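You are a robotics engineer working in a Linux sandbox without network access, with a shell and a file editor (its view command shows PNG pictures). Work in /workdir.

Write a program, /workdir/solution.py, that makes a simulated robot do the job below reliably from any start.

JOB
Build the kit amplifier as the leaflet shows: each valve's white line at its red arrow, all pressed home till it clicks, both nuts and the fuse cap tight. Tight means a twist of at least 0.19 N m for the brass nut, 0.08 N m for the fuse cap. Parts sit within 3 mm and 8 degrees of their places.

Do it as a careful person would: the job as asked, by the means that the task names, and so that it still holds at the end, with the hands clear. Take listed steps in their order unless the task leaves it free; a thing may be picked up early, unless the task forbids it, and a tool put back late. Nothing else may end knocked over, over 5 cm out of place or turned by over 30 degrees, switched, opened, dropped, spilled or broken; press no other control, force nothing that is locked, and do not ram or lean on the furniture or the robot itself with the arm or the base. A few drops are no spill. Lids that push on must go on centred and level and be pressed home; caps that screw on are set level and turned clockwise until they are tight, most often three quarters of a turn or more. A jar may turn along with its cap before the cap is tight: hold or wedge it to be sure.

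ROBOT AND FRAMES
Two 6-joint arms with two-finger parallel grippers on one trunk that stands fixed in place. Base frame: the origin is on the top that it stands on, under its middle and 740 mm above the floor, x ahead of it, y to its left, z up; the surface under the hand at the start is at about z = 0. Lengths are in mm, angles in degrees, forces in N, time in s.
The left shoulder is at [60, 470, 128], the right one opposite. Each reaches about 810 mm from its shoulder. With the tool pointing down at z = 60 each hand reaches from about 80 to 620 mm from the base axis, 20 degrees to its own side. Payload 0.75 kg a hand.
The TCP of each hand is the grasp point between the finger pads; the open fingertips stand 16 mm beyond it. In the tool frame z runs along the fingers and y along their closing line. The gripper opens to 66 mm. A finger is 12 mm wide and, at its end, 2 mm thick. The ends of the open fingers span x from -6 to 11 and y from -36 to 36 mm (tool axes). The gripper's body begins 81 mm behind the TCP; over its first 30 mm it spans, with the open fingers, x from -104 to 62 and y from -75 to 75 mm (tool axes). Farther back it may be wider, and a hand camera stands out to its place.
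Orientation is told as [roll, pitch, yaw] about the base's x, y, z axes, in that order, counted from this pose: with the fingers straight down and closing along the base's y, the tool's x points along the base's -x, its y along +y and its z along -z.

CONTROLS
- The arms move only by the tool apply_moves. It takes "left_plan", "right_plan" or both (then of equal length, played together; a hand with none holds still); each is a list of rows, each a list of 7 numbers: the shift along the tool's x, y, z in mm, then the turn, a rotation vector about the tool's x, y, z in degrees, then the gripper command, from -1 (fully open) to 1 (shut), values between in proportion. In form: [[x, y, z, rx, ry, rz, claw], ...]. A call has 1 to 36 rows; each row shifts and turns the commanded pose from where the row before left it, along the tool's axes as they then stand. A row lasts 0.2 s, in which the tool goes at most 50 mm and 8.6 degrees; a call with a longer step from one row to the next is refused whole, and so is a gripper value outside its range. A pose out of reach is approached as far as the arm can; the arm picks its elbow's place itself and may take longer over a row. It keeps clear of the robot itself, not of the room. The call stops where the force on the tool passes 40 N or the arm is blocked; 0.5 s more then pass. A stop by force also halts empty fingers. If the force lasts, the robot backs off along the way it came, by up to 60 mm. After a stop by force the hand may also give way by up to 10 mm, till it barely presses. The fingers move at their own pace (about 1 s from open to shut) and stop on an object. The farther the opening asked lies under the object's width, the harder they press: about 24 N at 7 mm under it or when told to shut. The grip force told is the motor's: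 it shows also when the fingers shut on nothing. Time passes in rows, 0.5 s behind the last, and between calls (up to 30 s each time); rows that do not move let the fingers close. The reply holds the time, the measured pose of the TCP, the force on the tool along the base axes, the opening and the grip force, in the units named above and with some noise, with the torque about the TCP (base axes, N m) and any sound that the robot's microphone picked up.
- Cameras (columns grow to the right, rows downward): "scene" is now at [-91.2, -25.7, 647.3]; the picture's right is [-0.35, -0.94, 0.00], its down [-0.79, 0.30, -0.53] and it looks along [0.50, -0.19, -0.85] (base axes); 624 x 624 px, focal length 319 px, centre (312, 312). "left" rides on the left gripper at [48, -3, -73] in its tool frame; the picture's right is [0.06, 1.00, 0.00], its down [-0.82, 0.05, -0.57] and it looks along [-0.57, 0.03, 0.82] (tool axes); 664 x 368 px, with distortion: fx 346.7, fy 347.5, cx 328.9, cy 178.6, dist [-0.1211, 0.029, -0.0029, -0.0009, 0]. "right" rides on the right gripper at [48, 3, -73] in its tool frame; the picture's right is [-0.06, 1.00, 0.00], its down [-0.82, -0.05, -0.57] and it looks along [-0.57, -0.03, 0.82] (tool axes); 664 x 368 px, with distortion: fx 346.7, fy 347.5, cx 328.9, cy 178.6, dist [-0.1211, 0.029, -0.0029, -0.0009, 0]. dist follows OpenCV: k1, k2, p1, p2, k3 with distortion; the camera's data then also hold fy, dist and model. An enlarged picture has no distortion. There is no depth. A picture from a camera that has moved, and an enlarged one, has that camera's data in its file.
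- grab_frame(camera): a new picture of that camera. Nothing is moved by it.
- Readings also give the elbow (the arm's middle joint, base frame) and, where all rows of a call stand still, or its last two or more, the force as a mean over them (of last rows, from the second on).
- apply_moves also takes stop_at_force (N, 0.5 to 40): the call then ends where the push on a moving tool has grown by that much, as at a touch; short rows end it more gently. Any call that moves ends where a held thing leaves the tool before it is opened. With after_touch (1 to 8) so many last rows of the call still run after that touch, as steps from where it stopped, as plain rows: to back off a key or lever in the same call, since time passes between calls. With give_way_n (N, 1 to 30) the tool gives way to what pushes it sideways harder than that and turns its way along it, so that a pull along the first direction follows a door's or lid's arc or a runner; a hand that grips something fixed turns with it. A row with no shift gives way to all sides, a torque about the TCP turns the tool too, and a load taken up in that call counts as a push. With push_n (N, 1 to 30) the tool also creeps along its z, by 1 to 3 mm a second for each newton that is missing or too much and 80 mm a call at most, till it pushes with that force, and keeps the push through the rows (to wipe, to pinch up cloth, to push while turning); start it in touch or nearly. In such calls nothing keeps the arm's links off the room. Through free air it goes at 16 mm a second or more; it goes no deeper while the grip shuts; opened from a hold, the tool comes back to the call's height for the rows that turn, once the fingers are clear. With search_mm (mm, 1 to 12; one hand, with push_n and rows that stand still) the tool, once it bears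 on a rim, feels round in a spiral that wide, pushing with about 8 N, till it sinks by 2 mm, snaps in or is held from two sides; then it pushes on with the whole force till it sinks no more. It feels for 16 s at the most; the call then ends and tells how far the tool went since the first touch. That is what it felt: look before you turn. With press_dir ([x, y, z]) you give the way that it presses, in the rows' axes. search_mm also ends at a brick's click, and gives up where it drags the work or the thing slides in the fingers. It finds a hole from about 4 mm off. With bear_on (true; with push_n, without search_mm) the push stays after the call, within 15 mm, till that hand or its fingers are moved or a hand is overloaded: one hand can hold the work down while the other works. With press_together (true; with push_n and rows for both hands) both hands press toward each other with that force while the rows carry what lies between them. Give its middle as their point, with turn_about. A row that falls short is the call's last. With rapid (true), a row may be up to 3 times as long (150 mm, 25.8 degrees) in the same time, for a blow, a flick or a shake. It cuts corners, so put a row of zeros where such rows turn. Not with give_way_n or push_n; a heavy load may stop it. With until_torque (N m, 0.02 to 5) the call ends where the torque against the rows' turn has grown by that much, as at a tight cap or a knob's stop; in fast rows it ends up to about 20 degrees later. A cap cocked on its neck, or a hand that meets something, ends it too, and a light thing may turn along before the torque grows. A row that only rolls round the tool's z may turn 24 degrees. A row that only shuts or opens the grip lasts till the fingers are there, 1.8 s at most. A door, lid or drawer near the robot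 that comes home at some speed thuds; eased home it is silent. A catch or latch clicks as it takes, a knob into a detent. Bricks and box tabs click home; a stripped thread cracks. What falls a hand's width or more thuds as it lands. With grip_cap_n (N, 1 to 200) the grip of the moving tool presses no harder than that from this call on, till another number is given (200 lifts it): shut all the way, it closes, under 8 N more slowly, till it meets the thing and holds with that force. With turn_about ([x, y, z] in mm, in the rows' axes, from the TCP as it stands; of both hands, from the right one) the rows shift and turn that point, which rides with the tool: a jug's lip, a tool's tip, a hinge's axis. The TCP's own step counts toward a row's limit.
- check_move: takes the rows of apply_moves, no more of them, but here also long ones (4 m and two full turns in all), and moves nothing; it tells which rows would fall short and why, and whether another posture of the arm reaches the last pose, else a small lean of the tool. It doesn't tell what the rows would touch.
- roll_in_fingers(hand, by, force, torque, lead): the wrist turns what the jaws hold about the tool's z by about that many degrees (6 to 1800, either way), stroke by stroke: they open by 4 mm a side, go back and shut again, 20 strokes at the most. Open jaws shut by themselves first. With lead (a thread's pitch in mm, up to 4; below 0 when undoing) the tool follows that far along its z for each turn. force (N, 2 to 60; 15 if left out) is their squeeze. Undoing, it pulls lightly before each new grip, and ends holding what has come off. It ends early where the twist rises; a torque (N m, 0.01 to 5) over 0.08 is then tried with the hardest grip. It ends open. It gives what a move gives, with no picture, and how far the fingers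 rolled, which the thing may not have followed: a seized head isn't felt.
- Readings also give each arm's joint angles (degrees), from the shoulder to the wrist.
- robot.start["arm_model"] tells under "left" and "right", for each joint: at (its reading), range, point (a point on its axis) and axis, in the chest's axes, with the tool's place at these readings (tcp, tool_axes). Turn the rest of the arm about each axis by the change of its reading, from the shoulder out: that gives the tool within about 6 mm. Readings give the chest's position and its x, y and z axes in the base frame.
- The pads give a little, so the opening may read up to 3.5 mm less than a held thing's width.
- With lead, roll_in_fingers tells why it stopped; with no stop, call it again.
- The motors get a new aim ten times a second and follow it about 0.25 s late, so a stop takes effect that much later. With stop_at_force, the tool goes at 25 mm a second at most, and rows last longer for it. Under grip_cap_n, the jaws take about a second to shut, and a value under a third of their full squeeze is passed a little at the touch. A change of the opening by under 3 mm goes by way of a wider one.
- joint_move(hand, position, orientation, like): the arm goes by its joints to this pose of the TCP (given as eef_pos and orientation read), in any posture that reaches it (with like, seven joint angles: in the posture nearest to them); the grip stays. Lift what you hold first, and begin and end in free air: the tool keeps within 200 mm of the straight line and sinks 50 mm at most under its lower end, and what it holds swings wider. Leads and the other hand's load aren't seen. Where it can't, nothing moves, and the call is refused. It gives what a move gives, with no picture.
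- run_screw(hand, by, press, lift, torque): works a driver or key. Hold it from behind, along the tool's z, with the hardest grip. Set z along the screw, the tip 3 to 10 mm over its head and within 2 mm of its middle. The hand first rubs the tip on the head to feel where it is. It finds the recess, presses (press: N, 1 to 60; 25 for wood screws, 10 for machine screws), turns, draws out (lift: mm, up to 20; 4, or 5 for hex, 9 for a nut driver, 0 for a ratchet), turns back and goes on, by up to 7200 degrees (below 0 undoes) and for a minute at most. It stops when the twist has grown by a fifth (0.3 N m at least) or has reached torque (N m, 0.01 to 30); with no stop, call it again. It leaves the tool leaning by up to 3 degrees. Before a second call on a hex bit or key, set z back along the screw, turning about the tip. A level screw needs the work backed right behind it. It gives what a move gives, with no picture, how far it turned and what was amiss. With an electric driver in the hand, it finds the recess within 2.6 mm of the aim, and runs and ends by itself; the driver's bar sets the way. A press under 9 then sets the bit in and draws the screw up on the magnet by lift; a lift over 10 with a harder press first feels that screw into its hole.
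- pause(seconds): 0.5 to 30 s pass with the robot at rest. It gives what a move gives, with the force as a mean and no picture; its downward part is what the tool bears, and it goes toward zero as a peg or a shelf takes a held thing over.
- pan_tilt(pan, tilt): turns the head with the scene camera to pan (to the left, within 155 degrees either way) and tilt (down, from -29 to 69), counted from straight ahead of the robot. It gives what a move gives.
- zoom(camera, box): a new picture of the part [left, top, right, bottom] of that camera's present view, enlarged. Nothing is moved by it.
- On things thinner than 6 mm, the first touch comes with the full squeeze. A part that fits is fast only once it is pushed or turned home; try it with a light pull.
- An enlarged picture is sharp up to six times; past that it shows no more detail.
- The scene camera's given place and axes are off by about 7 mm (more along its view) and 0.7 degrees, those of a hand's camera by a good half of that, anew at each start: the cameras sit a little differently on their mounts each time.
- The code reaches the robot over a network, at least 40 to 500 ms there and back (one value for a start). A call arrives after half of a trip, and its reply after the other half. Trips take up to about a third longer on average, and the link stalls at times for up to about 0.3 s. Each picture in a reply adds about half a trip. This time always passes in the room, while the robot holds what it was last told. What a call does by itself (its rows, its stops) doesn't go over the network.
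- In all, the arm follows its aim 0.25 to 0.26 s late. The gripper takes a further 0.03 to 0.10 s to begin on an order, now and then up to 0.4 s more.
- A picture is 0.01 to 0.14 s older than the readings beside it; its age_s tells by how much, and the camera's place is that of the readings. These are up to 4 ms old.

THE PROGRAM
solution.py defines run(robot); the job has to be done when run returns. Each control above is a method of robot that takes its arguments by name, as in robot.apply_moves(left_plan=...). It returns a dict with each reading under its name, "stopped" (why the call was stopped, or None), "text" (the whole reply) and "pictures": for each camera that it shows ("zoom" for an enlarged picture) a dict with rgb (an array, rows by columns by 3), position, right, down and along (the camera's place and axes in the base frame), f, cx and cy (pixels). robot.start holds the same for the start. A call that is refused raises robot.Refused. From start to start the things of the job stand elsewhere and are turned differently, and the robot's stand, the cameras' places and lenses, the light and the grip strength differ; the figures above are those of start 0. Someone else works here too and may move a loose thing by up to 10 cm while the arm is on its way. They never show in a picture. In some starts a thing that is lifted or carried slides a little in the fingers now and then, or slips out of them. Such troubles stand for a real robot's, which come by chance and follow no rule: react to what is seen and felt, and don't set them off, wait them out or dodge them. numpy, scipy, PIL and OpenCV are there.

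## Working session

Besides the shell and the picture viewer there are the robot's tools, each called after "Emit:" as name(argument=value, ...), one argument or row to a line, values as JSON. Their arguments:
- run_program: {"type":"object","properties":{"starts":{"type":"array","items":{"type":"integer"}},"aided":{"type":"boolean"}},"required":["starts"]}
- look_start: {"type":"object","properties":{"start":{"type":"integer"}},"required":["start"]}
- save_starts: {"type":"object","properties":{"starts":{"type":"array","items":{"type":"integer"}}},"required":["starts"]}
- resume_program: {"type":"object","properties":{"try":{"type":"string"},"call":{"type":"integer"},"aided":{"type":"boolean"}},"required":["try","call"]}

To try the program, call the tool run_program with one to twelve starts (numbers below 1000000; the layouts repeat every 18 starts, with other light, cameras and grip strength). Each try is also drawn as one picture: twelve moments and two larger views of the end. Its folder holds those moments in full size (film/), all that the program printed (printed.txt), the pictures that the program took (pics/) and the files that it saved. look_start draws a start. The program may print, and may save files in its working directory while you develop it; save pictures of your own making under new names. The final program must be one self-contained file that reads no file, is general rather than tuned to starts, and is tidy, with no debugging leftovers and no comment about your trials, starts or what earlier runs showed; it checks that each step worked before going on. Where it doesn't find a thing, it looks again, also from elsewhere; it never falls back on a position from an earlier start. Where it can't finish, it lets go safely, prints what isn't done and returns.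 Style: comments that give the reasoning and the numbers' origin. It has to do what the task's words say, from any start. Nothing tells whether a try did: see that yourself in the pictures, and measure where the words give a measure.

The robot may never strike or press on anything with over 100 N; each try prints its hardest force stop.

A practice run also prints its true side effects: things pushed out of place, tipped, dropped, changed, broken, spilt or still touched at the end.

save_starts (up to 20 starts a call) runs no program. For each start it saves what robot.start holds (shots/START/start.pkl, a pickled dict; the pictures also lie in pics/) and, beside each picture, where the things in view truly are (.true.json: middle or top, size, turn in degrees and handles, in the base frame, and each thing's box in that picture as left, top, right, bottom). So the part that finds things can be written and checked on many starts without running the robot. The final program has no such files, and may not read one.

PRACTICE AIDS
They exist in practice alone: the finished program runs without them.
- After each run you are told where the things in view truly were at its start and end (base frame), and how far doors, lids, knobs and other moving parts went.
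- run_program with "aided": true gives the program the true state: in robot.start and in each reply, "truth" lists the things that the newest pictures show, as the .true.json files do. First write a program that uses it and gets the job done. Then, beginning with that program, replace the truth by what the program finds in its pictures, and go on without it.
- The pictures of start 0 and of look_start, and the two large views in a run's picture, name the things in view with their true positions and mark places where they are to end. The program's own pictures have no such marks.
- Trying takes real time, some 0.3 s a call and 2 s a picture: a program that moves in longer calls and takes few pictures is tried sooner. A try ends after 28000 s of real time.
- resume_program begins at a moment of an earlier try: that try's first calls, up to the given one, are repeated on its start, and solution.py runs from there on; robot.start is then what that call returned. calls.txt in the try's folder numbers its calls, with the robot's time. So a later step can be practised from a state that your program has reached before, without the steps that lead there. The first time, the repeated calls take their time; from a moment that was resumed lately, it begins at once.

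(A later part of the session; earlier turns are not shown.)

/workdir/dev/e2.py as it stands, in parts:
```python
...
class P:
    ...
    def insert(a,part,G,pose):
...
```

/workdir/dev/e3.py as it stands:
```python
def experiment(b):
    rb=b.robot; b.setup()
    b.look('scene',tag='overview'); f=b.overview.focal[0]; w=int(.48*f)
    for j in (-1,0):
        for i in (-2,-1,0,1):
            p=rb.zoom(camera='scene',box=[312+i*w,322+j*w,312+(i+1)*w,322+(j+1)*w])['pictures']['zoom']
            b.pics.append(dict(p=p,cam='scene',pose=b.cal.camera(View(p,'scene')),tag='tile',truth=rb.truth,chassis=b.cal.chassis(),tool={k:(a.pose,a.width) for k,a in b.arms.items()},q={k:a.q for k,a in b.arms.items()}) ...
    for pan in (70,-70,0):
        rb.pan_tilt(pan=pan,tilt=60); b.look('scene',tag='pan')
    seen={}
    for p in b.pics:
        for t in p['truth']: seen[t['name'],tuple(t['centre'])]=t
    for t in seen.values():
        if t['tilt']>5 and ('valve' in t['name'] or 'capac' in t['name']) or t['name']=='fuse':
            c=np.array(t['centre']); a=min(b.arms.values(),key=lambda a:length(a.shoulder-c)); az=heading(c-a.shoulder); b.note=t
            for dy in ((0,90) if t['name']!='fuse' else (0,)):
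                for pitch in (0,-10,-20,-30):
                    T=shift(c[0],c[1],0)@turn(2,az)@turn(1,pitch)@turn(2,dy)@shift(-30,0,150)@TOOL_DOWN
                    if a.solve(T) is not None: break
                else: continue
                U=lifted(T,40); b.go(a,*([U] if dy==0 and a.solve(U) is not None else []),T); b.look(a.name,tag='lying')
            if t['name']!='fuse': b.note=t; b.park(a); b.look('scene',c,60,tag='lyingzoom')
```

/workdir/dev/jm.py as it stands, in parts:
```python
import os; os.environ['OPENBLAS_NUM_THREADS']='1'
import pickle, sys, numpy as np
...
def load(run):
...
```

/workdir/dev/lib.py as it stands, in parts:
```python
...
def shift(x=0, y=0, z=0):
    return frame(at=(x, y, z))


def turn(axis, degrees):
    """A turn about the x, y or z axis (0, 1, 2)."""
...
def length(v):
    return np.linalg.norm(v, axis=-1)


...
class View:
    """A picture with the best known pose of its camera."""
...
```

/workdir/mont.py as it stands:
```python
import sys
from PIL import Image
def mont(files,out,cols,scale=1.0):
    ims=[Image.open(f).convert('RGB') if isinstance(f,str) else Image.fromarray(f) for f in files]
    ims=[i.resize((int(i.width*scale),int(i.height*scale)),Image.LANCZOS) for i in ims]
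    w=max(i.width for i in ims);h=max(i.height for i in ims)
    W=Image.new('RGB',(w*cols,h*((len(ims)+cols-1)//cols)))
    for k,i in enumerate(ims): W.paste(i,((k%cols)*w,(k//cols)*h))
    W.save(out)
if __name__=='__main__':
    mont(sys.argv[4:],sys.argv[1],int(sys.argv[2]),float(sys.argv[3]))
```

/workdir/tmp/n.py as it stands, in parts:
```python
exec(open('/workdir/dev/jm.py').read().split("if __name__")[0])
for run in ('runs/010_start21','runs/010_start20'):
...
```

Emit:
run_program(
  starts=[22,23,24,25,26,27,28,29,30,31,32,33],
  aided=true,
)

```text
start 22: the program ran to its end; ended at 85 s after 52 calls; force stops 0; side effects: none; picture: runs/013_start22/film.png
truly, at the start (base frame, mm): amplifier chassis middle [267.0, -21.0, 54.0], turned -87.0 degrees; output transformer middle [150.0, 235.0, 22.0], turned 34.0 degrees; output transformer middle [273.0, 344.0, 22.0], turned -172.0 degrees; brass nut middle [119.0, 55.0, 7.0], turned 57.0 degrees; brass nut middle [182.0, 322.0, 7.0], turned 150.0 degrees; plug-in capacitor middle [93.0, -93.0, 29.0], turned -128.0 degrees; plug-in capacitor middle [321.0, 193.0, 29.0], turned -64.0 degrees; rectifier valve middle [440.0, -292.0, 18.0], turned 92.0 degrees; small valve middle [260.0, -239.0, 37.0], turned -110.0 degrees; small valve middle [260.0, -305.0, 37.0], turned -60.0 degrees; valve shield middle [408.0, 9.0, 24.0], turned 56.0 degrees; valve shield middle [228.0, -447.0, 24.0], turned -38.0 degrees; power valve middle [345.0, -239.0, 53.0], turned -65.0 degrees; power valve middle [185.0, -347.0, 48.0], turned 69.0 degrees; fuse cap middle [-9.0, -243.0, 15.0], turned -33.0 degrees; pointer knob middle [335.0, 277.0, 10.0], turned 149.0 degrees
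truly, at the end (base frame, mm): amplifier chassis middle [267.0, -21.0, 54.0], turned -87.0 degrees; output transformer middle [150.0, 235.0, 22.0], turned 34.0 degrees; output transformer middle [273.0, 344.0, 22.0], turned -172.0 degrees; fuse middle [260.0, -371.0, 20.0], turned -90.0 degrees; brass nut middle [119.0, 55.0, 7.0], turned 57.0 degrees; brass nut middle [182.0, 322.0, 7.0], turned 150.0 degrees; plug-in capacitor middle [93.0, -93.0, 29.0], turned -128.0 degrees; plug-in capacitor middle [321.0, 193.0, 29.0], turned -64.0 degrees; rectifier valve middle [440.0, -292.0, 18.0], turned 92.0 degrees; small valve middle [260.0, -239.0, 37.0], turned -110.0 degrees; small valve middle [260.0, -305.0, 37.0], turned -60.0 degrees; valve shield middle [408.0, 9.0, 24.0], turned 56.0 degrees; valve shield middle [228.0, -447.0, 24.0], turned -38.0 degrees; power valve middle [345.0, -239.0, 53.0], turned -65.0 degrees; power valve middle [185.0, -347.0, 48.0], turned 69.0 degrees; fuse cap middle [-9.0, -243.0, 15.0], turned -33.0 degrees
chassis [272.25 -19.22  -0.15  -0.    -0.   -87.01] 0.81
real 132.20120644569397 sim 84.9

start 23: the program ran to its end; ended at 103 s after 64 calls; force stops 0; side effects: none; picture: runs/013_start23/film.png
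truly, at the start (base frame, mm): amplifier chassis middle [267.0, -23.0, 54.0], turned -16.0 degrees; output transformer middle [376.0, 413.0, 22.0], turned 87.0 degrees; output transformer middle [498.0, 314.0, 22.0], turned -55.0 degrees; fuse middle [310.0, -371.0, 20.0], turned -90.0 degrees; brass nut middle [105.0, 147.0, 7.0], turned 110.0 degrees; brass nut middle [24.0, 256.0, 7.0], turned -72.0 degrees; plug-in capacitor middle [370.0, 202.0, 29.0], turned 106.0 degrees; plug-in capacitor middle [504.0, 180.0, 29.0], turned 114.0 degrees; rectifier valve middle [434.0, -320.0, 51.0], turned -172.0 degrees; small valve middle [283.0, -183.0, 10.0], turned 99.0 degrees; small valve middle [358.0, -329.0, 19.0], turned 50.0 degrees; valve shield middle [208.0, -496.0, 24.0], turned -101.0 degrees; valve shield middle [48.0, -275.0, 24.0], turned -87.0 degrees; power valve middle [344.0, -177.0, 15.0], turned -121.0 degrees; power valve middle [490.0, -450.0, 48.0], turned -53.0 degrees; fuse cap middle [194.0, -290.0, 15.0], turned -13.0 degrees
truly, at the end (base frame, mm): amplifier chassis middle [267.0, -23.0, 54.0], turned -16.0 degrees; output transformer middle [376.0, 413.0, 22.0], turned 87.0 degrees; output transformer middle [498.0, 314.0, 22.0], turned -55.0 degrees; fuse middle [310.0, -371.0, 20.0], turned -90.0 degrees; brass nut middle [105.0, 147.0, 7.0], turned 110.0 degrees; brass nut middle [24.0, 256.0, 7.0], turned -72.0 degrees; plug-in capacitor middle [370.0, 202.0, 29.0], turned 106.0 degrees; plug-in capacitor middle [504.0, 180.0, 29.0], turned 114.0 degrees; rectifier valve middle [434.0, -320.0, 51.0], turned -172.0 degrees; small valve middle [283.0, -183.0, 10.0], turned 99.0 degrees; small valve middle [358.0, -329.0, 19.0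], turned 50.0 degrees; valve shield middle [208.0, -496.0, 24.0], turned -101.0 degrees; valve shield middle [48.0, -275.0, 24.0], turned -87.0 degrees; power valve middle [344.0, -177.0, 15.0], turned -121.0 degrees; power valve middle [490.0, -450.0, 48.0], turned -53.0 degrees; fuse cap middle [194.0, -290.0, 15.0], turned -13.0 degrees
chassis [264.83 -27.37  -0.05   0.    -0.   -16.45] 0.82
real 159.31774163246155 sim 103.3

start 24: the program ran to its end; ended at 77 s after 52 calls; force stops 0; side effects: none; picture: runs/013_start24/film.png
truly, at the start (base frame, mm): amplifier chassis middle [250.0, -67.0, 54.0], turned -88.0 degrees; output transformer middle [424.0, 224.0, 22.0], turned 126.0 degrees; output transformer middle [330.0, 169.0, 22.0], turned -29.0 degrees; brass nut middle [169.0, 138.0, 7.0], turned 31.0 degrees; brass nut middle [169.0, 232.0, 7.0], turned 28.0 degrees; plug-in capacitor middle [399.0, 94.0, 29.0], turned -31.0 degrees; plug-in capacitor middle [89.0, 130.0, 29.0], turned 55.0 degrees; rectifier valve middle [498.0, -351.0, 51.0], turned 13.0 degrees; small valve middle [260.0, -289.0, 37.0], turned -110.0 degrees; small valve middle [308.0, -379.0, 19.0], turned -120.0 degrees; valve shield middle [146.0, -369.0, 24.0], turned -102.0 degrees; valve shield middle [4.0, -130.0, 24.0], turned -120.0 degrees; power valve middle [412.0, -335.0, 48.0], turned 58.0 degrees; power valve middle [296.0, -501.0, 48.0], turned -153.0 degrees; fuse cap middle [209.0, -486.0, 15.0], turned -76.0 degrees; pointer knob middle [89.0, 326.0, 10.0], turned 43.0 degrees
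truly, at the end (base frame, mm): amplifier chassis middle [250.0, -67.0, 54.0], turned -88.0 degrees; output transformer middle [424.0, 224.0, 22.0], turned 126.0 degrees; output transformer middle [330.0, 169.0, 22.0], turned -29.0 degrees; fuse middle [260.0, -421.0, 20.0], turned -90.0 degrees; brass nut middle [169.0, 138.0, 7.0], turned 31.0 degrees; brass nut middle [169.0, 232.0, 7.0], turned 28.0 degrees; plug-in capacitor middle [399.0, 94.0, 29.0], turned -31.0 degrees; plug-in capacitor middle [89.0, 130.0, 29.0], turned 55.0 degrees; rectifier valve middle [498.0, -351.0, 51.0], turned 13.0 degrees; small valve middle [260.0, -289.0, 37.0], turned -110.0 degrees; small valve middle [308.0, -379.0, 19.0], turned -120.0 degrees; valve shield middle [146.0, -369.0, 24.0], turned -102.0 degrees; valve shield middle [4.0, -130.0, 24.0], turned -120.0 degrees; power valve middle [412.0, -335.0, 48.0], turned 58.0 degrees; power valve middle [296.0, -501.0, 48.0], turned -153.0 degrees; fuse cap middle [209.0, -486.0, 15.0], turned -76.0 degrees
chassis [256.89 -70.43  -0.1   -0.01   0.   -88.13] 0.85
real 142.6891152858734 sim 76.6

start 25: the program ran to its end; ended at 96 s after 52 calls; force stops 0; side effects: none; picture: runs/013_start25/film.png
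truly, at the start (base frame, mm): amplifier chassis middle [303.0, -8.0, 54.0], turned -90.0 degrees; output transformer middle [93.0, 88.0, 22.0], turned 91.0 degrees; output transformer middle [512.0, 348.0, 22.0], turned -40.0 degrees; fuse middle [310.0, -371.0, 20.0], turned -90.0 degrees; brass nut middle [54.0, 147.0, 7.0], turned -82.0 degrees; brass nut middle [205.0, 210.0, 7.0], turned 98.0 degrees; plug-in capacitor middle [117.0, 9.0, 29.0], turned -94.0 degrees; plug-in capacitor middle [227.0, 386.0, 29.0], turned 114.0 degrees; rectifier valve middle [525.0, -281.0, 51.0], turned -23.0 degrees; small valve middle [285.0, -205.0, 29.0], turned 179.0 degrees; small valve middle [357.0, -267.0, 19.0], turned -4.0 degrees; valve shield middle [206.0, -451.0, 24.0], turned 43.0 degrees; valve shield middle [449.0, -127.0, 24.0], turned 16.0 degrees; power valve middle [455.0, -229.0, 48.0], turned 177.0 degrees; power valve middle [395.0, -371.0, 53.0], turned -125.0 degrees; fuse cap middle [217.0, -332.0, 15.0], turned -54.0 degrees
truly, at the end (base frame, mm): amplifier chassis middle [303.0, -8.0, 54.0], turned -90.0 degrees; output transformer middle [93.0, 88.0, 22.0], turned 91.0 degrees; output transformer middle [512.0, 348.0, 22.0], turned -40.0 degrees; fuse middle [310.0, -371.0, 20.0], turned -90.0 degrees; brass nut middle [54.0, 147.0, 7.0], turned -82.0 degrees; brass nut middle [205.0, 210.0, 7.0], turned 98.0 degrees; plug-in capacitor middle [117.0, 9.0, 29.0], turned -94.0 degrees; plug-in capacitor middle [227.0, 386.0, 29.0], turned 114.0 degrees; rectifier valve middle [525.0, -281.0, 51.0], turned -23.0 degrees; small valve middle [285.0, -205.0, 29.0], turned 179.0 degrees; small valve middle [357.0, -267.0, 19.0], turned -4.0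 degrees; valve shield middle [206.0, -451.0, 24.0], turned 43.0 degrees; valve shield middle [449.0, -127.0, 24.0], turned 16.0 degrees; power valve middle [455.0, -229.0, 48.0], turned 177.0 degrees; power valve middle [395.0, -371.0, 53.0], turned -125.0 degrees; fuse cap middle [217.0, -332.0, 15.0], turned -54.0 degrees
chassis [305.8   -6.78  -0.04   0.01   0.   -89.92] 0.82
real 152.99897480010986 sim 95.5

start 26: the program ran to its end; ended at 95 s after 52 calls; force stops 0; side effects: none; picture: runs/013_start26/film.png
truly, at the start (base frame, mm): amplifier chassis middle [333.0, -22.0, 54.0], turned -92.0 degrees; output transformer middle [103.0, 87.0, 22.0], turned 35.0 degrees; output transformer middle [387.0, 202.0, 22.0], turned 96.0 degrees; fuse middle [310.0, -371.0, 20.0], turned -90.0 degrees; brass nut middle [181.0, 75.0, 7.0], turned 20.0 degrees; brass nut middle [68.0, 212.0, 7.0], turned 92.0 degrees; plug-in capacitor middle [408.0, 330.0, 29.0], turned -147.0 degrees; plug-in capacitor middle [162.0, 338.0, 14.0], turned -155.0 degrees; rectifier valve middle [497.0, -326.0, 51.0], turned 0.0 degrees; small valve middle [310.0, -239.0, 37.0], turned -110.0 degrees; small valve middle [364.0, -314.0, 29.0], turned -146.0 degrees; valve shield middle [139.0, -28.0, 24.0], turned 173.0 degrees; valve shield middle [266.0, -435.0, 24.0], turned -157.0 degrees; power valve middle [395.0, -239.0, 53.0], turned -65.0 degrees; power valve middle [432.0, -408.0, 48.0], turned 96.0 degrees; fuse cap middle [156.0, -364.0, 15.0], turned -104.0 degrees
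truly, at the end (base frame, mm): amplifier chassis middle [333.0, -22.0, 54.0], turned -92.0 degrees; output transformer middle [103.0, 87.0, 22.0], turned 35.0 degrees; output transformer middle [387.0, 202.0, 22.0], turned 96.0 degrees; fuse middle [310.0, -371.0, 20.0], turned -90.0 degrees; brass nut middle [181.0, 75.0, 7.0], turned 20.0 degrees; brass nut middle [68.0, 212.0, 7.0], turned 92.0 degrees; plug-in capacitor middle [408.0, 330.0, 29.0], turned -147.0 degrees; plug-in capacitor middle [162.0, 338.0, 14.0], turned -155.0 degrees; rectifier valve middle [497.0, -326.0, 51.0], turned 0.0 degrees; small valve middle [310.0, -239.0, 37.0], turned -110.0 degrees; small valve middle [364.0, -314.0, 29.0], turned -146.0 degrees; valve shield middle [139.0, -28.0, 24.0], turned 173.0 degrees; valve shield middle [266.0, -435.0, 24.0], turned -157.0 degrees; power valve middle [395.0, -239.0, 53.0], turned -65.0 degrees; power valve middle [432.0, -408.0, 48.0], turned 96.0 degrees; fuse cap middle [156.0, -364.0, 15.0], turned -104.0 degrees
chassis [337.16 -24.34  -0.01  -0.    -0.   -91.69] 0.9
real 141.73906779289246 sim 94.3

start 27: the program ran to its end; ended at 68 s after 46 calls; force stops 0; side effects: none; picture: runs/013_start27/film.png
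truly, at the start (base frame, mm): amplifier chassis middle [310.0, -70.0, 54.0], turned -90.0 degrees; output transformer middle [37.0, 200.0, 22.0], turned -52.0 degrees; output transformer middle [170.0, -100.0, 22.0], turned -1.0 degrees; fuse middle [310.0, -421.0, 20.0], turned -90.0 degrees; brass nut middle [81.0, -3.0, 7.0], turned -164.0 degrees; brass nut middle [374.0, 163.0, 7.0], turned 66.0 degrees; plug-in capacitor middle [460.0, 50.0, 29.0], turned -106.0 degrees; plug-in capacitor middle [457.0, -164.0, 29.0], turned -48.0 degrees; rectifier valve middle [528.0, -367.0, 51.0], turned 146.0 degrees; small valve middle [310.0, -289.0, 37.0], turned -110.0 degrees; small valve middle [310.0, -355.0, 37.0], turned -60.0 degrees; valve shield middle [455.0, -286.0, 24.0], turned 53.0 degrees; valve shield middle [422.0, -504.0, 24.0], turned 82.0 degrees; power valve middle [357.0, -277.0, 48.0], turned 129.0 degrees; power valve middle [473.0, -471.0, 48.0], turned -9.0 degrees; fuse cap middle [197.0, -424.0, 15.0], turned 117.0 degrees
truly, at the end (base frame, mm): amplifier chassis middle [310.0, -70.0, 54.0], turned -90.0 degrees; output transformer middle [37.0, 200.0, 22.0], turned -52.0 degrees; output transformer middle [170.0, -100.0, 22.0], turned -1.0 degrees; fuse middle [310.0, -421.0, 20.0], turned -90.0 degrees; brass nut middle [81.0, -3.0, 7.0], turned -164.0 degrees; brass nut middle [374.0, 163.0, 7.0], turned 66.0 degrees; plug-in capacitor middle [460.0, 50.0, 29.0], turned -106.0 degrees; plug-in capacitor middle [457.0, -164.0, 29.0], turned -48.0 degrees; rectifier valve middle [528.0, -367.0, 51.0], turned 146.0 degrees; small valve middle [310.0, -289.0, 37.0], turned -110.0 degrees; small valve middle [310.0, -355.0, 37.0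], turned -60.0 degrees; valve shield middle [455.0, -286.0, 24.0], turned 53.0 degrees; valve shield middle [422.0, -504.0, 24.0], turned 82.0 degrees; power valve middle [357.0, -277.0, 48.0], turned 129.0 degrees; power valve middle [473.0, -471.0, 48.0], turned -9.0 degrees; fuse cap middle [197.0, -424.0, 15.0], turned 117.0 degrees
chassis [306.89 -72.78  -0.13   0.01  -0.   -90.37] 0.25
real 120.11016392707825 sim 67.7

start 28: the program ran to its end; ended at 74 s after 46 calls; force stops 0; side effects: none; picture: runs/013_start28/film.png
truly, at the start (base frame, mm): amplifier chassis middle [285.0, -74.0, 54.0], turned -99.0 degrees; output transformer middle [370.0, 245.0, 22.0], turned 110.0 degrees; output transformer middle [298.0, 392.0, 22.0], turned 79.0 degrees; brass nut middle [113.0, 119.0, 7.0], turned -152.0 degrees; brass nut middle [4.0, 167.0, 7.0], turned 58.0 degrees; plug-in capacitor middle [203.0, 267.0, 29.0], turned -124.0 degrees; plug-in capacitor middle [509.0, 138.0, 29.0], turned 14.0 degrees; rectifier valve middle [345.0, -355.0, 57.0], turned -75.0 degrees; small valve middle [260.0, -289.0, 37.0], turned -110.0 degrees; small valve middle [105.0, -238.0, 29.0], turned -79.0 degrees; valve shield middle [89.0, -360.0, 24.0], turned -140.0 degrees; valve shield middle [298.0, -480.0, 24.0], turned -113.0 degrees; power valve middle [410.0, -309.0, 48.0], turned -6.0 degrees; power valve middle [457.0, -437.0, 48.0], turned 33.0 degrees; fuse cap middle [178.0, -389.0, 15.0], turned 78.0 degrees; pointer knob middle [395.0, 162.0, 10.0], turned 22.0 degrees
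truly, at the end (base frame, mm): amplifier chassis middle [285.0, -74.0, 54.0], turned -99.0 degrees; output transformer middle [370.0, 245.0, 22.0], turned 110.0 degrees; output transformer middle [298.0, 392.0, 22.0], turned 79.0 degrees; fuse middle [260.0, -421.0, 20.0], turned -90.0 degrees; brass nut middle [113.0, 119.0, 7.0], turned -152.0 degrees; brass nut middle [4.0, 167.0, 7.0], turned 58.0 degrees; plug-in capacitor middle [203.0, 267.0, 29.0], turned -124.0 degrees; plug-in capacitor middle [509.0, 138.0, 29.0], turned 14.0 degrees; rectifier valve middle [345.0, -355.0, 57.0], turned -75.0 degrees; small valve middle [260.0, -289.0, 37.0], turned -110.0 degrees; small valve middle [105.0, -238.0, 29.0], turned -79.0 degrees; valve shield middle [89.0, -360.0, 24.0], turned -140.0 degrees; valve shield middle [298.0, -480.0, 24.0], turned -113.0 degrees; power valve middle [410.0, -309.0, 48.0], turned -6.0 degrees; power valve middle [457.0, -437.0, 48.0], turned 33.0 degrees; fuse cap middle [178.0, -389.0, 15.0], turned 78.0 degrees
chassis [284.72 -72.17   0.02  -0.    -0.01 -98.14] 0.78
real 107.4744725227356 sim 73.2

start 29: the program ran to its end; ended at 80 s after 52 calls; force stops 0; side effects: none; picture: runs/013_start29/film.png
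truly, at the start (base frame, mm): amplifier chassis middle [211.0, -126.0, 54.0], turned 86.0 degrees; output transformer middle [409.0, 33.0, 22.0], turned -64.0 degrees; output transformer middle [393.0, 125.0, 22.0], turned -128.0 degrees; fuse middle [310.0, -471.0, 20.0], turned -90.0 degrees; brass nut middle [70.0, 78.0, 7.0], turned 91.0 degrees; brass nut middle [118.0, 84.0, 7.0], turned 149.0 degrees; plug-in capacitor middle [113.0, 230.0, 29.0], turned 74.0 degrees; plug-in capacitor middle [334.0, 303.0, 29.0], turned 43.0 degrees; rectifier valve middle [395.0, -405.0, 57.0], turned -75.0 degrees; small valve middle [253.0, -333.0, 29.0], turned 68.0 degrees; small valve middle [349.0, -447.0, 10.0], turned -161.0 degrees; valve shield middle [366.0, -200.0, 24.0], turned -133.0 degrees; valve shield middle [433.0, -238.0, 24.0], turned -70.0 degrees; power valve middle [395.0, -339.0, 53.0], turned -65.0 degrees; power valve middle [565.0, -407.0, 48.0], turned -93.0 degrees; fuse cap middle [135.0, -575.0, 15.0], turned 28.0 degrees
truly, at the end (base frame, mm): amplifier chassis middle [211.0, -126.0, 54.0], turned 86.0 degrees; output transformer middle [409.0, 33.0, 22.0], turned -64.0 degrees; output transformer middle [393.0, 125.0, 22.0], turned -128.0 degrees; fuse middle [310.0, -471.0, 20.0], turned -90.0 degrees; brass nut middle [70.0, 78.0, 7.0], turned 91.0 degrees; brass nut middle [118.0, 84.0, 7.0], turned 149.0 degrees; plug-in capacitor middle [113.0, 230.0, 29.0], turned 74.0 degrees; plug-in capacitor middle [334.0, 303.0, 29.0], turned 43.0 degrees; rectifier valve middle [395.0, -405.0, 57.0], turned -75.0 degrees; small valve middle [253.0, -333.0, 29.0], turned 68.0 degrees; small valve middle [349.0, -447.0, 10.0], turned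 -161.0 degrees; valve shield middle [366.0, -200.0, 24.0], turned -133.0 degrees; valve shield middle [433.0, -238.0, 24.0], turned -70.0 degrees; power valve middle [395.0, -339.0, 53.0], turned -65.0 degrees; power valve middle [565.0, -407.0, 48.0], turned -93.0 degrees; fuse cap middle [135.0, -575.0, 15.0], turned 28.0 degrees
chassis [ 212.49 -124.15    0.05    0.      0.01   85.72] 0.81
real 141.5005440711975 sim 79.3

start 30: the program ran to its end; ended at 98 s after 58 calls; force stops 0; side effects: none; picture: runs/013_start30/film.png
truly, at the start (base frame, mm): amplifier chassis middle [219.0, -170.0, 54.0], turned -178.0 degrees; output transformer middle [406.0, 74.0, 22.0], turned -143.0 degrees; output transformer middle [332.0, 302.0, 22.0], turned -27.0 degrees; brass nut middle [193.0, 79.0, 7.0], turned 59.0 degrees; brass nut middle [91.0, 201.0, 7.0], turned -21.0 degrees; plug-in capacitor middle [387.0, -31.0, 29.0], turned 77.0 degrees; plug-in capacitor middle [108.0, 252.0, 29.0], turned -77.0 degrees; rectifier valve middle [483.0, -382.0, 18.0], turned -71.0 degrees; small valve middle [416.0, -252.0, 29.0], turned -166.0 degrees; small valve middle [310.0, -405.0, 37.0], turned -60.0 degrees; valve shield middle [320.0, 9.0, 24.0], turned -107.0 degrees; valve shield middle [179.0, -354.0, 24.0], turned 52.0 degrees; power valve middle [493.0, -330.0, 15.0], turned -92.0 degrees; power valve middle [435.0, -478.0, 48.0], turned -117.0 degrees; fuse cap middle [179.0, -445.0, 15.0], turned 178.0 degrees; pointer knob middle [399.0, 258.0, 10.0], turned -166.0 degrees
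truly, at the end (base frame, mm): amplifier chassis middle [219.0, -170.0, 54.0], turned -178.0 degrees; output transformer middle [406.0, 74.0, 22.0], turned -143.0 degrees; output transformer middle [332.0, 302.0, 22.0], turned -27.0 degrees; fuse middle [310.0, -471.0, 20.0], turned -90.0 degrees; brass nut middle [193.0, 79.0, 7.0], turned 59.0 degrees; brass nut middle [91.0, 201.0, 7.0], turned -21.0 degrees; plug-in capacitor middle [387.0, -31.0, 29.0], turned 77.0 degrees; plug-in capacitor middle [108.0, 252.0, 29.0], turned -77.0 degrees; rectifier valve middle [483.0, -382.0, 18.0], turned -71.0 degrees; small valve middle [416.0, -252.0, 29.0], turned -166.0 degrees; small valve middle [310.0, -405.0, 37.0], turned -60.0 degrees; valve shield middle [320.0, 9.0, 24.0], turned -107.0 degrees; valve shield middle [179.0, -354.0, 24.0], turned 52.0 degrees; power valve middle [493.0, -330.0, 15.0], turned -92.0 degrees; power valve middle [435.0, -478.0, 48.0], turned -117.0 degrees; fuse cap middle [179.0, -445.0, 15.0], turned 178.0 degrees
chassis [ 222.4  -171.26   -0.      0.02   -0.01 -178.09] 0.79
real 143.91506695747375 sim 97.6

start 31: the program ran to its end; ended at 67 s after 46 calls; force stops 0; side effects: none; picture: runs/013_start31/film.png
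truly, at the start (base frame, mm): amplifier chassis middle [297.0, -33.0, 54.0], turned -87.0 degrees; output transformer middle [445.0, 49.0, 22.0], turned -88.0 degrees; output transformer middle [263.0, 360.0, 22.0], turned 131.0 degrees; fuse middle [310.0, -371.0, 20.0], turned -90.0 degrees; brass nut middle [217.0, 183.0, 7.0], turned 82.0 degrees; brass nut middle [21.0, 191.0, 7.0], turned 67.0 degrees; plug-in capacitor middle [99.0, 13.0, 29.0], turned 29.0 degrees; plug-in capacitor middle [392.0, 246.0, 29.0], turned 142.0 degrees; rectifier valve middle [475.0, -280.0, 51.0], turned 38.0 degrees; small valve middle [310.0, -239.0, 37.0], turned -110.0 degrees; small valve middle [235.0, -317.0, 29.0], turned 117.0 degrees; valve shield middle [84.0, -205.0, 24.0], turned 20.0 degrees; valve shield middle [148.0, -119.0, 24.0], turned -60.0 degrees; power valve middle [457.0, -192.0, 48.0], turned -70.0 degrees; power valve middle [536.0, -384.0, 48.0], turned 126.0 degrees; fuse cap middle [256.0, -397.0, 15.0], turned -94.0 degrees
truly, at the end (base frame, mm): amplifier chassis middle [297.0, -33.0, 54.0], turned -87.0 degrees; output transformer middle [445.0, 49.0, 22.0], turned -88.0 degrees; output transformer middle [263.0, 360.0, 22.0], turned 131.0 degrees; fuse middle [310.0, -371.0, 20.0], turned -90.0 degrees; brass nut middle [217.0, 183.0, 7.0], turned 82.0 degrees; brass nut middle [21.0, 191.0, 7.0], turned 67.0 degrees; plug-in capacitor middle [99.0, 13.0, 29.0], turned 29.0 degrees; plug-in capacitor middle [392.0, 246.0, 29.0], turned 142.0 degrees; rectifier valve middle [475.0, -280.0, 51.0], turned 38.0 degrees; small valve middle [310.0, -239.0, 37.0], turned -110.0 degrees; small valve middle [235.0, -317.0, 29.0], turned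 117.0 degrees; valve shield middle [84.0, -205.0, 24.0], turned 20.0 degrees; valve shield middle [148.0, -119.0, 24.0], turned -60.0 degrees; power valve middle [457.0, -192.0, 48.0], turned -70.0 degrees; power valve middle [536.0, -384.0, 48.0], turned 126.0 degrees; fuse cap middle [256.0, -397.0, 15.0], turned -94.0 degrees
chassis [302.28 -30.24   0.05   0.    -0.   -87.06] 0.78
real 111.76107239723206 sim 66.7

start 32: the program ran to its end; ended at 65 s after 46 calls; force stops 0; side effects: none; picture: runs/013_start32/film.png
truly, at the start (base frame, mm): amplifier chassis middle [310.0, -70.0, 54.0], turned -90.0 degrees; output transformer middle [123.0, -109.0, 22.0], turned 43.0 degrees; output transformer middle [414.0, 222.0, 22.0], turned -45.0 degrees; brass nut middle [109.0, -19.0, 7.0], turned 168.0 degrees; brass nut middle [186.0, 162.0, 7.0], turned -63.0 degrees; plug-in capacitor middle [120.0, 116.0, 29.0], turned -69.0 degrees; plug-in capacitor middle [92.0, 175.0, 29.0], turned -84.0 degrees; rectifier valve middle [546.0, -289.0, 51.0], turned 102.0 degrees; small valve middle [310.0, -289.0, 37.0], turned -110.0 degrees; small valve middle [310.0, -355.0, 37.0], turned -60.0 degrees; valve shield middle [230.0, -522.0, 24.0], turned -7.0 degrees; valve shield middle [168.0, -329.0, 24.0], turned -151.0 degrees; power valve middle [359.0, -272.0, 48.0], turned -117.0 degrees; power valve middle [466.0, -480.0, 48.0], turned 115.0 degrees; fuse cap middle [173.0, -413.0, 15.0], turned 48.0 degrees; pointer knob middle [212.0, 231.0, 10.0], turned -84.0 degrees
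truly, at the end (base frame, mm): amplifier chassis middle [310.0, -70.0, 54.0], turned -90.0 degrees; output transformer middle [123.0, -109.0, 22.0], turned 43.0 degrees; output transformer middle [414.0, 222.0, 22.0], turned -45.0 degrees; fuse middle [310.0, -421.0, 20.0], turned -90.0 degrees; brass nut middle [109.0, -19.0, 7.0], turned 168.0 degrees; brass nut middle [186.0, 162.0, 7.0], turned -63.0 degrees; plug-in capacitor middle [120.0, 116.0, 29.0], turned -69.0 degrees; plug-in capacitor middle [92.0, 175.0, 29.0], turned -84.0 degrees; rectifier valve middle [546.0, -289.0, 51.0], turned 102.0 degrees; small valve middle [310.0, -289.0, 37.0], turned -110.0 degrees; small valve middle [310.0, -355.0, 37.0], turned -60.0 degrees; valve shield middle [230.0, -522.0, 24.0], turned -7.0 degrees; valve shield middle [168.0, -329.0, 24.0], turned -151.0 degrees; power valve middle [359.0, -272.0, 48.0], turned -117.0 degrees; power valve middle [466.0, -480.0, 48.0], turned 115.0 degrees; fuse cap middle [173.0, -413.0, 15.0], turned 48.0 degrees
chassis [311.75 -68.01  -0.03  -0.     0.   -89.36] 0.87
real 105.96748566627502 sim 64.4

start 33: the program ran to its end; ended at 98 s after 58 calls; force stops 0; side effects: none; picture: runs/013_start33/film.png
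truly, at the start (base frame, mm): amplifier chassis middle [320.0, -4.0, 54.0], turned -90.0 degrees; output transformer middle [136.0, 78.0, 22.0], turned 140.0 degrees; output transformer middle [426.0, 243.0, 22.0], turned 45.0 degrees; brass nut middle [220.0, 204.0, 7.0], turned -95.0 degrees; brass nut middle [81.0, 251.0, 7.0], turned -87.0 degrees; plug-in capacitor middle [462.0, -70.0, 29.0], turned -168.0 degrees; plug-in capacitor middle [57.0, 304.0, 29.0], turned -31.0 degrees; rectifier valve middle [481.0, -298.0, 18.0], turned 95.0 degrees; small valve middle [164.0, -138.0, 29.0], turned 64.0 degrees; small valve middle [256.0, -378.0, 11.0], turned 102.0 degrees; valve shield middle [235.0, -414.0, 24.0], turned -140.0 degrees; valve shield middle [122.0, -209.0, 24.0], turned 18.0 degrees; power valve middle [395.0, -239.0, 53.0], turned -65.0 degrees; power valve middle [446.0, -420.0, 48.0], turned -164.0 degrees; fuse cap middle [43.0, -314.0, 15.0], turned -151.0 degrees; pointer knob middle [161.0, 168.0, 10.0], turned -166.0 degrees
truly, at the end (base frame, mm): amplifier chassis middle [320.0, -4.0, 54.0], turned -90.0 degrees; output transformer middle [136.0, 78.0, 22.0], turned 140.0 degrees; output transformer middle [426.0, 243.0, 22.0], turned 45.0 degrees; fuse middle [310.0, -371.0, 20.0], turned -90.0 degrees; brass nut middle [220.0, 204.0, 7.0], turned -95.0 degrees; brass nut middle [81.0, 251.0, 7.0], turned -87.0 degrees; plug-in capacitor middle [462.0, -70.0, 29.0], turned -168.0 degrees; plug-in capacitor middle [57.0, 304.0, 29.0], turned -31.0 degrees; rectifier valve middle [481.0, -298.0, 18.0], turned 95.0 degrees; small valve middle [164.0, -138.0, 29.0], turned 64.0 degrees; small valve middle [256.0, -378.0, 11.0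], turned 102.0 degrees; valve shield middle [235.0, -414.0, 24.0], turned -140.0 degrees; valve shield middle [122.0, -209.0, 24.0], turned 18.0 degrees; power valve middle [395.0, -239.0, 53.0], turned -65.0 degrees; power valve middle [446.0, -420.0, 48.0], turned -164.0 degrees; fuse cap middle [43.0, -314.0, 15.0], turned -151.0 degrees
chassis [323.6   -6.8   -0.11  -0.01   0.01 -90.  ] 0.82
real 141.23480010032654 sim 97.3
```

Emit:
run_program(
  starts=[34,35],
  aided=true,
)

```text
start 34: the program ran to its end; ended at 66 s after 46 calls; force stops 0; side effects: none; picture: runs/014_start34/film.png
truly, at the start (base frame, mm): amplifier chassis middle [259.0, -37.0, 54.0], turned -2.0 degrees; output transformer middle [290.0, 350.0, 22.0], turned -149.0 degrees; output transformer middle [97.0, 230.0, 22.0], turned 165.0 degrees; fuse middle [310.0, -371.0, 20.0], turned -90.0 degrees; brass nut middle [244.0, 114.0, 7.0], turned -109.0 degrees; brass nut middle [202.0, 181.0, 7.0], turned -60.0 degrees; plug-in capacitor middle [435.0, 165.0, 29.0], turned -17.0 degrees; plug-in capacitor middle [363.0, 416.0, 29.0], turned -169.0 degrees; rectifier valve middle [395.0, -305.0, 57.0], turned -75.0 degrees; small valve middle [194.0, -223.0, 29.0], turned -49.0 degrees; small valve middle [286.0, -180.0, 29.0], turned 83.0 degrees; valve shield middle [88.0, -288.0, 24.0], turned -125.0 degrees; valve shield middle [206.0, -496.0, 24.0], turned 7.0 degrees; power valve middle [352.0, -181.0, 48.0], turned -24.0 degrees; power valve middle [475.0, -354.0, 48.0], turned -24.0 degrees; fuse cap middle [273.0, -453.0, 15.0], turned 178.0 degrees
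truly, at the end (base frame, mm): amplifier chassis middle [259.0, -37.0, 54.0], turned -2.0 degrees; output transformer middle [290.0, 350.0, 22.0], turned -149.0 degrees; output transformer middle [97.0, 230.0, 22.0], turned 165.0 degrees; fuse middle [310.0, -371.0, 20.0], turned -90.0 degrees; brass nut middle [244.0, 114.0, 7.0], turned -109.0 degrees; brass nut middle [202.0, 181.0, 7.0], turned -60.0 degrees; plug-in capacitor middle [435.0, 165.0, 29.0], turned -17.0 degrees; plug-in capacitor middle [363.0, 416.0, 29.0], turned -169.0 degrees; rectifier valve middle [395.0, -305.0, 57.0], turned -75.0 degrees; small valve middle [194.0, -223.0, 29.0], turned -49.0 degrees; small valve middle [286.0, -180.0, 29.0], turned 83.0 degrees; valve shield middle [88.0, -288.0, 24.0], turned -125.0 degrees; valve shield middle [206.0, -496.0, 24.0], turned 7.0 degrees; power valve middle [352.0, -181.0, 48.0], turned -24.0 degrees; power valve middle [475.0, -354.0, 48.0], turned -24.0 degrees; fuse cap middle [273.0, -453.0, 15.0], turned 178.0 degrees
chassis [257.32 -34.78  -0.05  -0.    -0.02  -1.66] 0.76
real 96.07274723052979 sim 65.7

start 35: the program ran to its end; ended at 89 s after 46 calls; force stops 0; side effects: none; picture: runs/014_start35/film.png
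truly, at the start (base frame, mm): amplifier chassis middle [296.0, -81.0, 54.0], turned 5.0 degrees; output transformer middle [257.0, 123.0, 22.0], turned 92.0 degrees; output transformer middle [419.0, 107.0, 22.0], turned 138.0 degrees; brass nut middle [113.0, 83.0, 7.0], turned 107.0 degrees; brass nut middle [190.0, 72.0, 7.0], turned -51.0 degrees; plug-in capacitor middle [245.0, 290.0, 29.0], turned -62.0 degrees; plug-in capacitor middle [330.0, 78.0, 29.0], turned -63.0 degrees; rectifier valve middle [434.0, -306.0, 51.0], turned 174.0 degrees; small valve middle [310.0, -239.0, 37.0], turned -110.0 degrees; small valve middle [310.0, -305.0, 37.0], turned -60.0 degrees; valve shield middle [167.0, -271.0, 24.0], turned -62.0 degrees; valve shield middle [259.0, -277.0, 24.0], turned 79.0 degrees; power valve middle [493.0, -344.0, 48.0], turned 7.0 degrees; power valve middle [355.0, -394.0, 48.0], turned 102.0 degrees; fuse cap middle [259.0, -410.0, 15.0], turned -80.0 degrees; pointer knob middle [437.0, 316.0, 10.0], turned 3.0 degrees
truly, at the end (base frame, mm): amplifier chassis middle [296.0, -81.0, 54.0], turned 5.0 degrees; output transformer middle [257.0, 123.0, 22.0], turned 92.0 degrees; output transformer middle [419.0, 107.0, 22.0], turned 138.0 degrees; fuse middle [310.0, -371.0, 20.0], turned -90.0 degrees; brass nut middle [113.0, 83.0, 7.0], turned 107.0 degrees; brass nut middle [190.0, 72.0, 7.0], turned -51.0 degrees; plug-in capacitor middle [245.0, 290.0, 29.0], turned -62.0 degrees; plug-in capacitor middle [330.0, 78.0, 29.0], turned -63.0 degrees; rectifier valve middle [434.0, -306.0, 51.0], turned 174.0 degrees; small valve middle [310.0, -239.0, 37.0], turned -110.0 degrees; small valve middle [310.0, -305.0, 37.0],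 turned -60.0 degrees; valve shield middle [167.0, -271.0, 24.0], turned -62.0 degrees; valve shield middle [259.0, -277.0, 24.0], turned 79.0 degrees; power valve middle [493.0, -344.0, 48.0], turned 7.0 degrees; power valve middle [355.0, -394.0, 48.0], turned 102.0 degrees; fuse cap middle [259.0, -410.0, 15.0], turned -80.0 degrees
chassis [300.94 -81.27   0.03  -0.    -0.     5.62] 0.84
real 114.53122186660767 sim 87.6
```

```bash
cd /workdir && cat > dev/data.py <<'E'
import os; os.environ['OPENBLAS_NUM_THREADS']='1'
import pickle, sys, glob, time, numpy as np
sys.path[:0]=['/workdir/dev','/workdir']
from lib import *
from mont import mont
np.set_printoptions(precision=1,suppress=True,linewidth=200)
def survey(n):
    f='/workdir/tmp/sv%d.pkl'%n
    if not os.path.exists(f):
        P=pickle.load(open(glob.glob('/workdir/runs/01[034]_start%d/pics.pkl'%n)[0],'rb'))
        T=[p for p in P if p['tag']=='tile']; pic=dict(T[0]['p']); pic['rgb']=np.vstack([np.hstack([t['p']['rgb'] for t in T[4*j:4*j+4]]) for j in range(2)])
        truth={}
        for p in P:
            for t in p['truth']: truth[t['name'],tuple(np.round(np.array(t['centre'])/1000,6))]=t
        U=[]
        for t in truth.values():
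            if not any(u['name']==t['name'] and length(np.subtract(u['centre'],t['centre']))<5 for u in U): U.append(t)
        pickle.dump(dict(pic=pic,pose=T[0]['pose'],chassis=T[0]['chassis'],tool=T[0]['tool'],q=T[0]['q'],truth=U,other=[p for p in P if p['tag'] in('lying','lyingzoom','pan','overview')],cal=[p for p in P if p['tag'] is None]),open(f,'wb'))
    return pickle.load(open(f,'rb'))
def mkview(pic,cam,pose):
    v=View(pic,cam); v.pose=pose; return v
def true_chassis(S):
    c=[t for t in S['truth'] if 'chassis' in t['name']][0]; return shift(*c['centre'][:2])@turn(2,c['yaw'])
E
python3 - <<'E'
import sys; sys.path.insert(0,'dev')
from data import *
ims=[]
for n in range(18,36):
    S=survey(n); print(n,len(S['truth']),round(S['pic']['f']),S['pic']['cx'],S['pic']['cy'],sorted(set(t['name'] for t in S['truth'])-{'amplifier chassis','output transformer','fuse','brass nut','plug-in capacitor','rectifier valve','small valve','valve shield','power valve','fuse cap','pointer knob'}))
    ims.append(S['pic']['rgb'])
mont(ims[:9],'tmp/a.png',3,0.27); mont(ims[9:],'tmp/b.png',3,0.27)
E
```

```text
18 21 1302 1248.0 577.1 ['circuit board', 'keypad base', 'lamp lens']
19 21 1307 1248.0 570.7 ['knurled knob', 'lamp lens', 'pink keycap']
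20 18 1303 1248.0 575.6 []
21 21 1308 1248.0 571.1 ['knurled knob', 'orange keycap', 'pink keycap']
22 19 1302 1248.0 579.4 ['lamp lens']
23 20 1300 1248.0 578.5 ['lamp lens', 'orange keycap']
24 20 1304 1248.0 579.7 ['knurled knob', 'lamp lens']
25 19 1306 1248.0 581.6 ['lamp lens']
26 21 1303 1248.0 575.2 ['knurled knob', 'lamp lens', 'orange keycap']
27 22 1307 1248.0 583.2 ['knurled knob', 'lamp lens', 'orange keycap', 'pink keycap']
28 20 1310 1248.0 572.0 ['knurled knob', 'lamp lens']
29 20 1307 1248.0 572.0 ['lamp lens', 'pink keycap']
30 19 1306 1248.0 579.7 ['lamp lens']
31 20 1308 1248.0 580.1 ['lamp lens', 'orange keycap']
32 19 1302 1248.0 576.7 ['pink keycap']
33 19 1303 1248.0 574.9 ['lamp lens']
34 21 1304 1248.0 579.4 ['knurled knob', 'lamp lens', 'orange keycap']
35 20 1308 1248.0 576.4 ['lamp lens', 'orange keycap']
```

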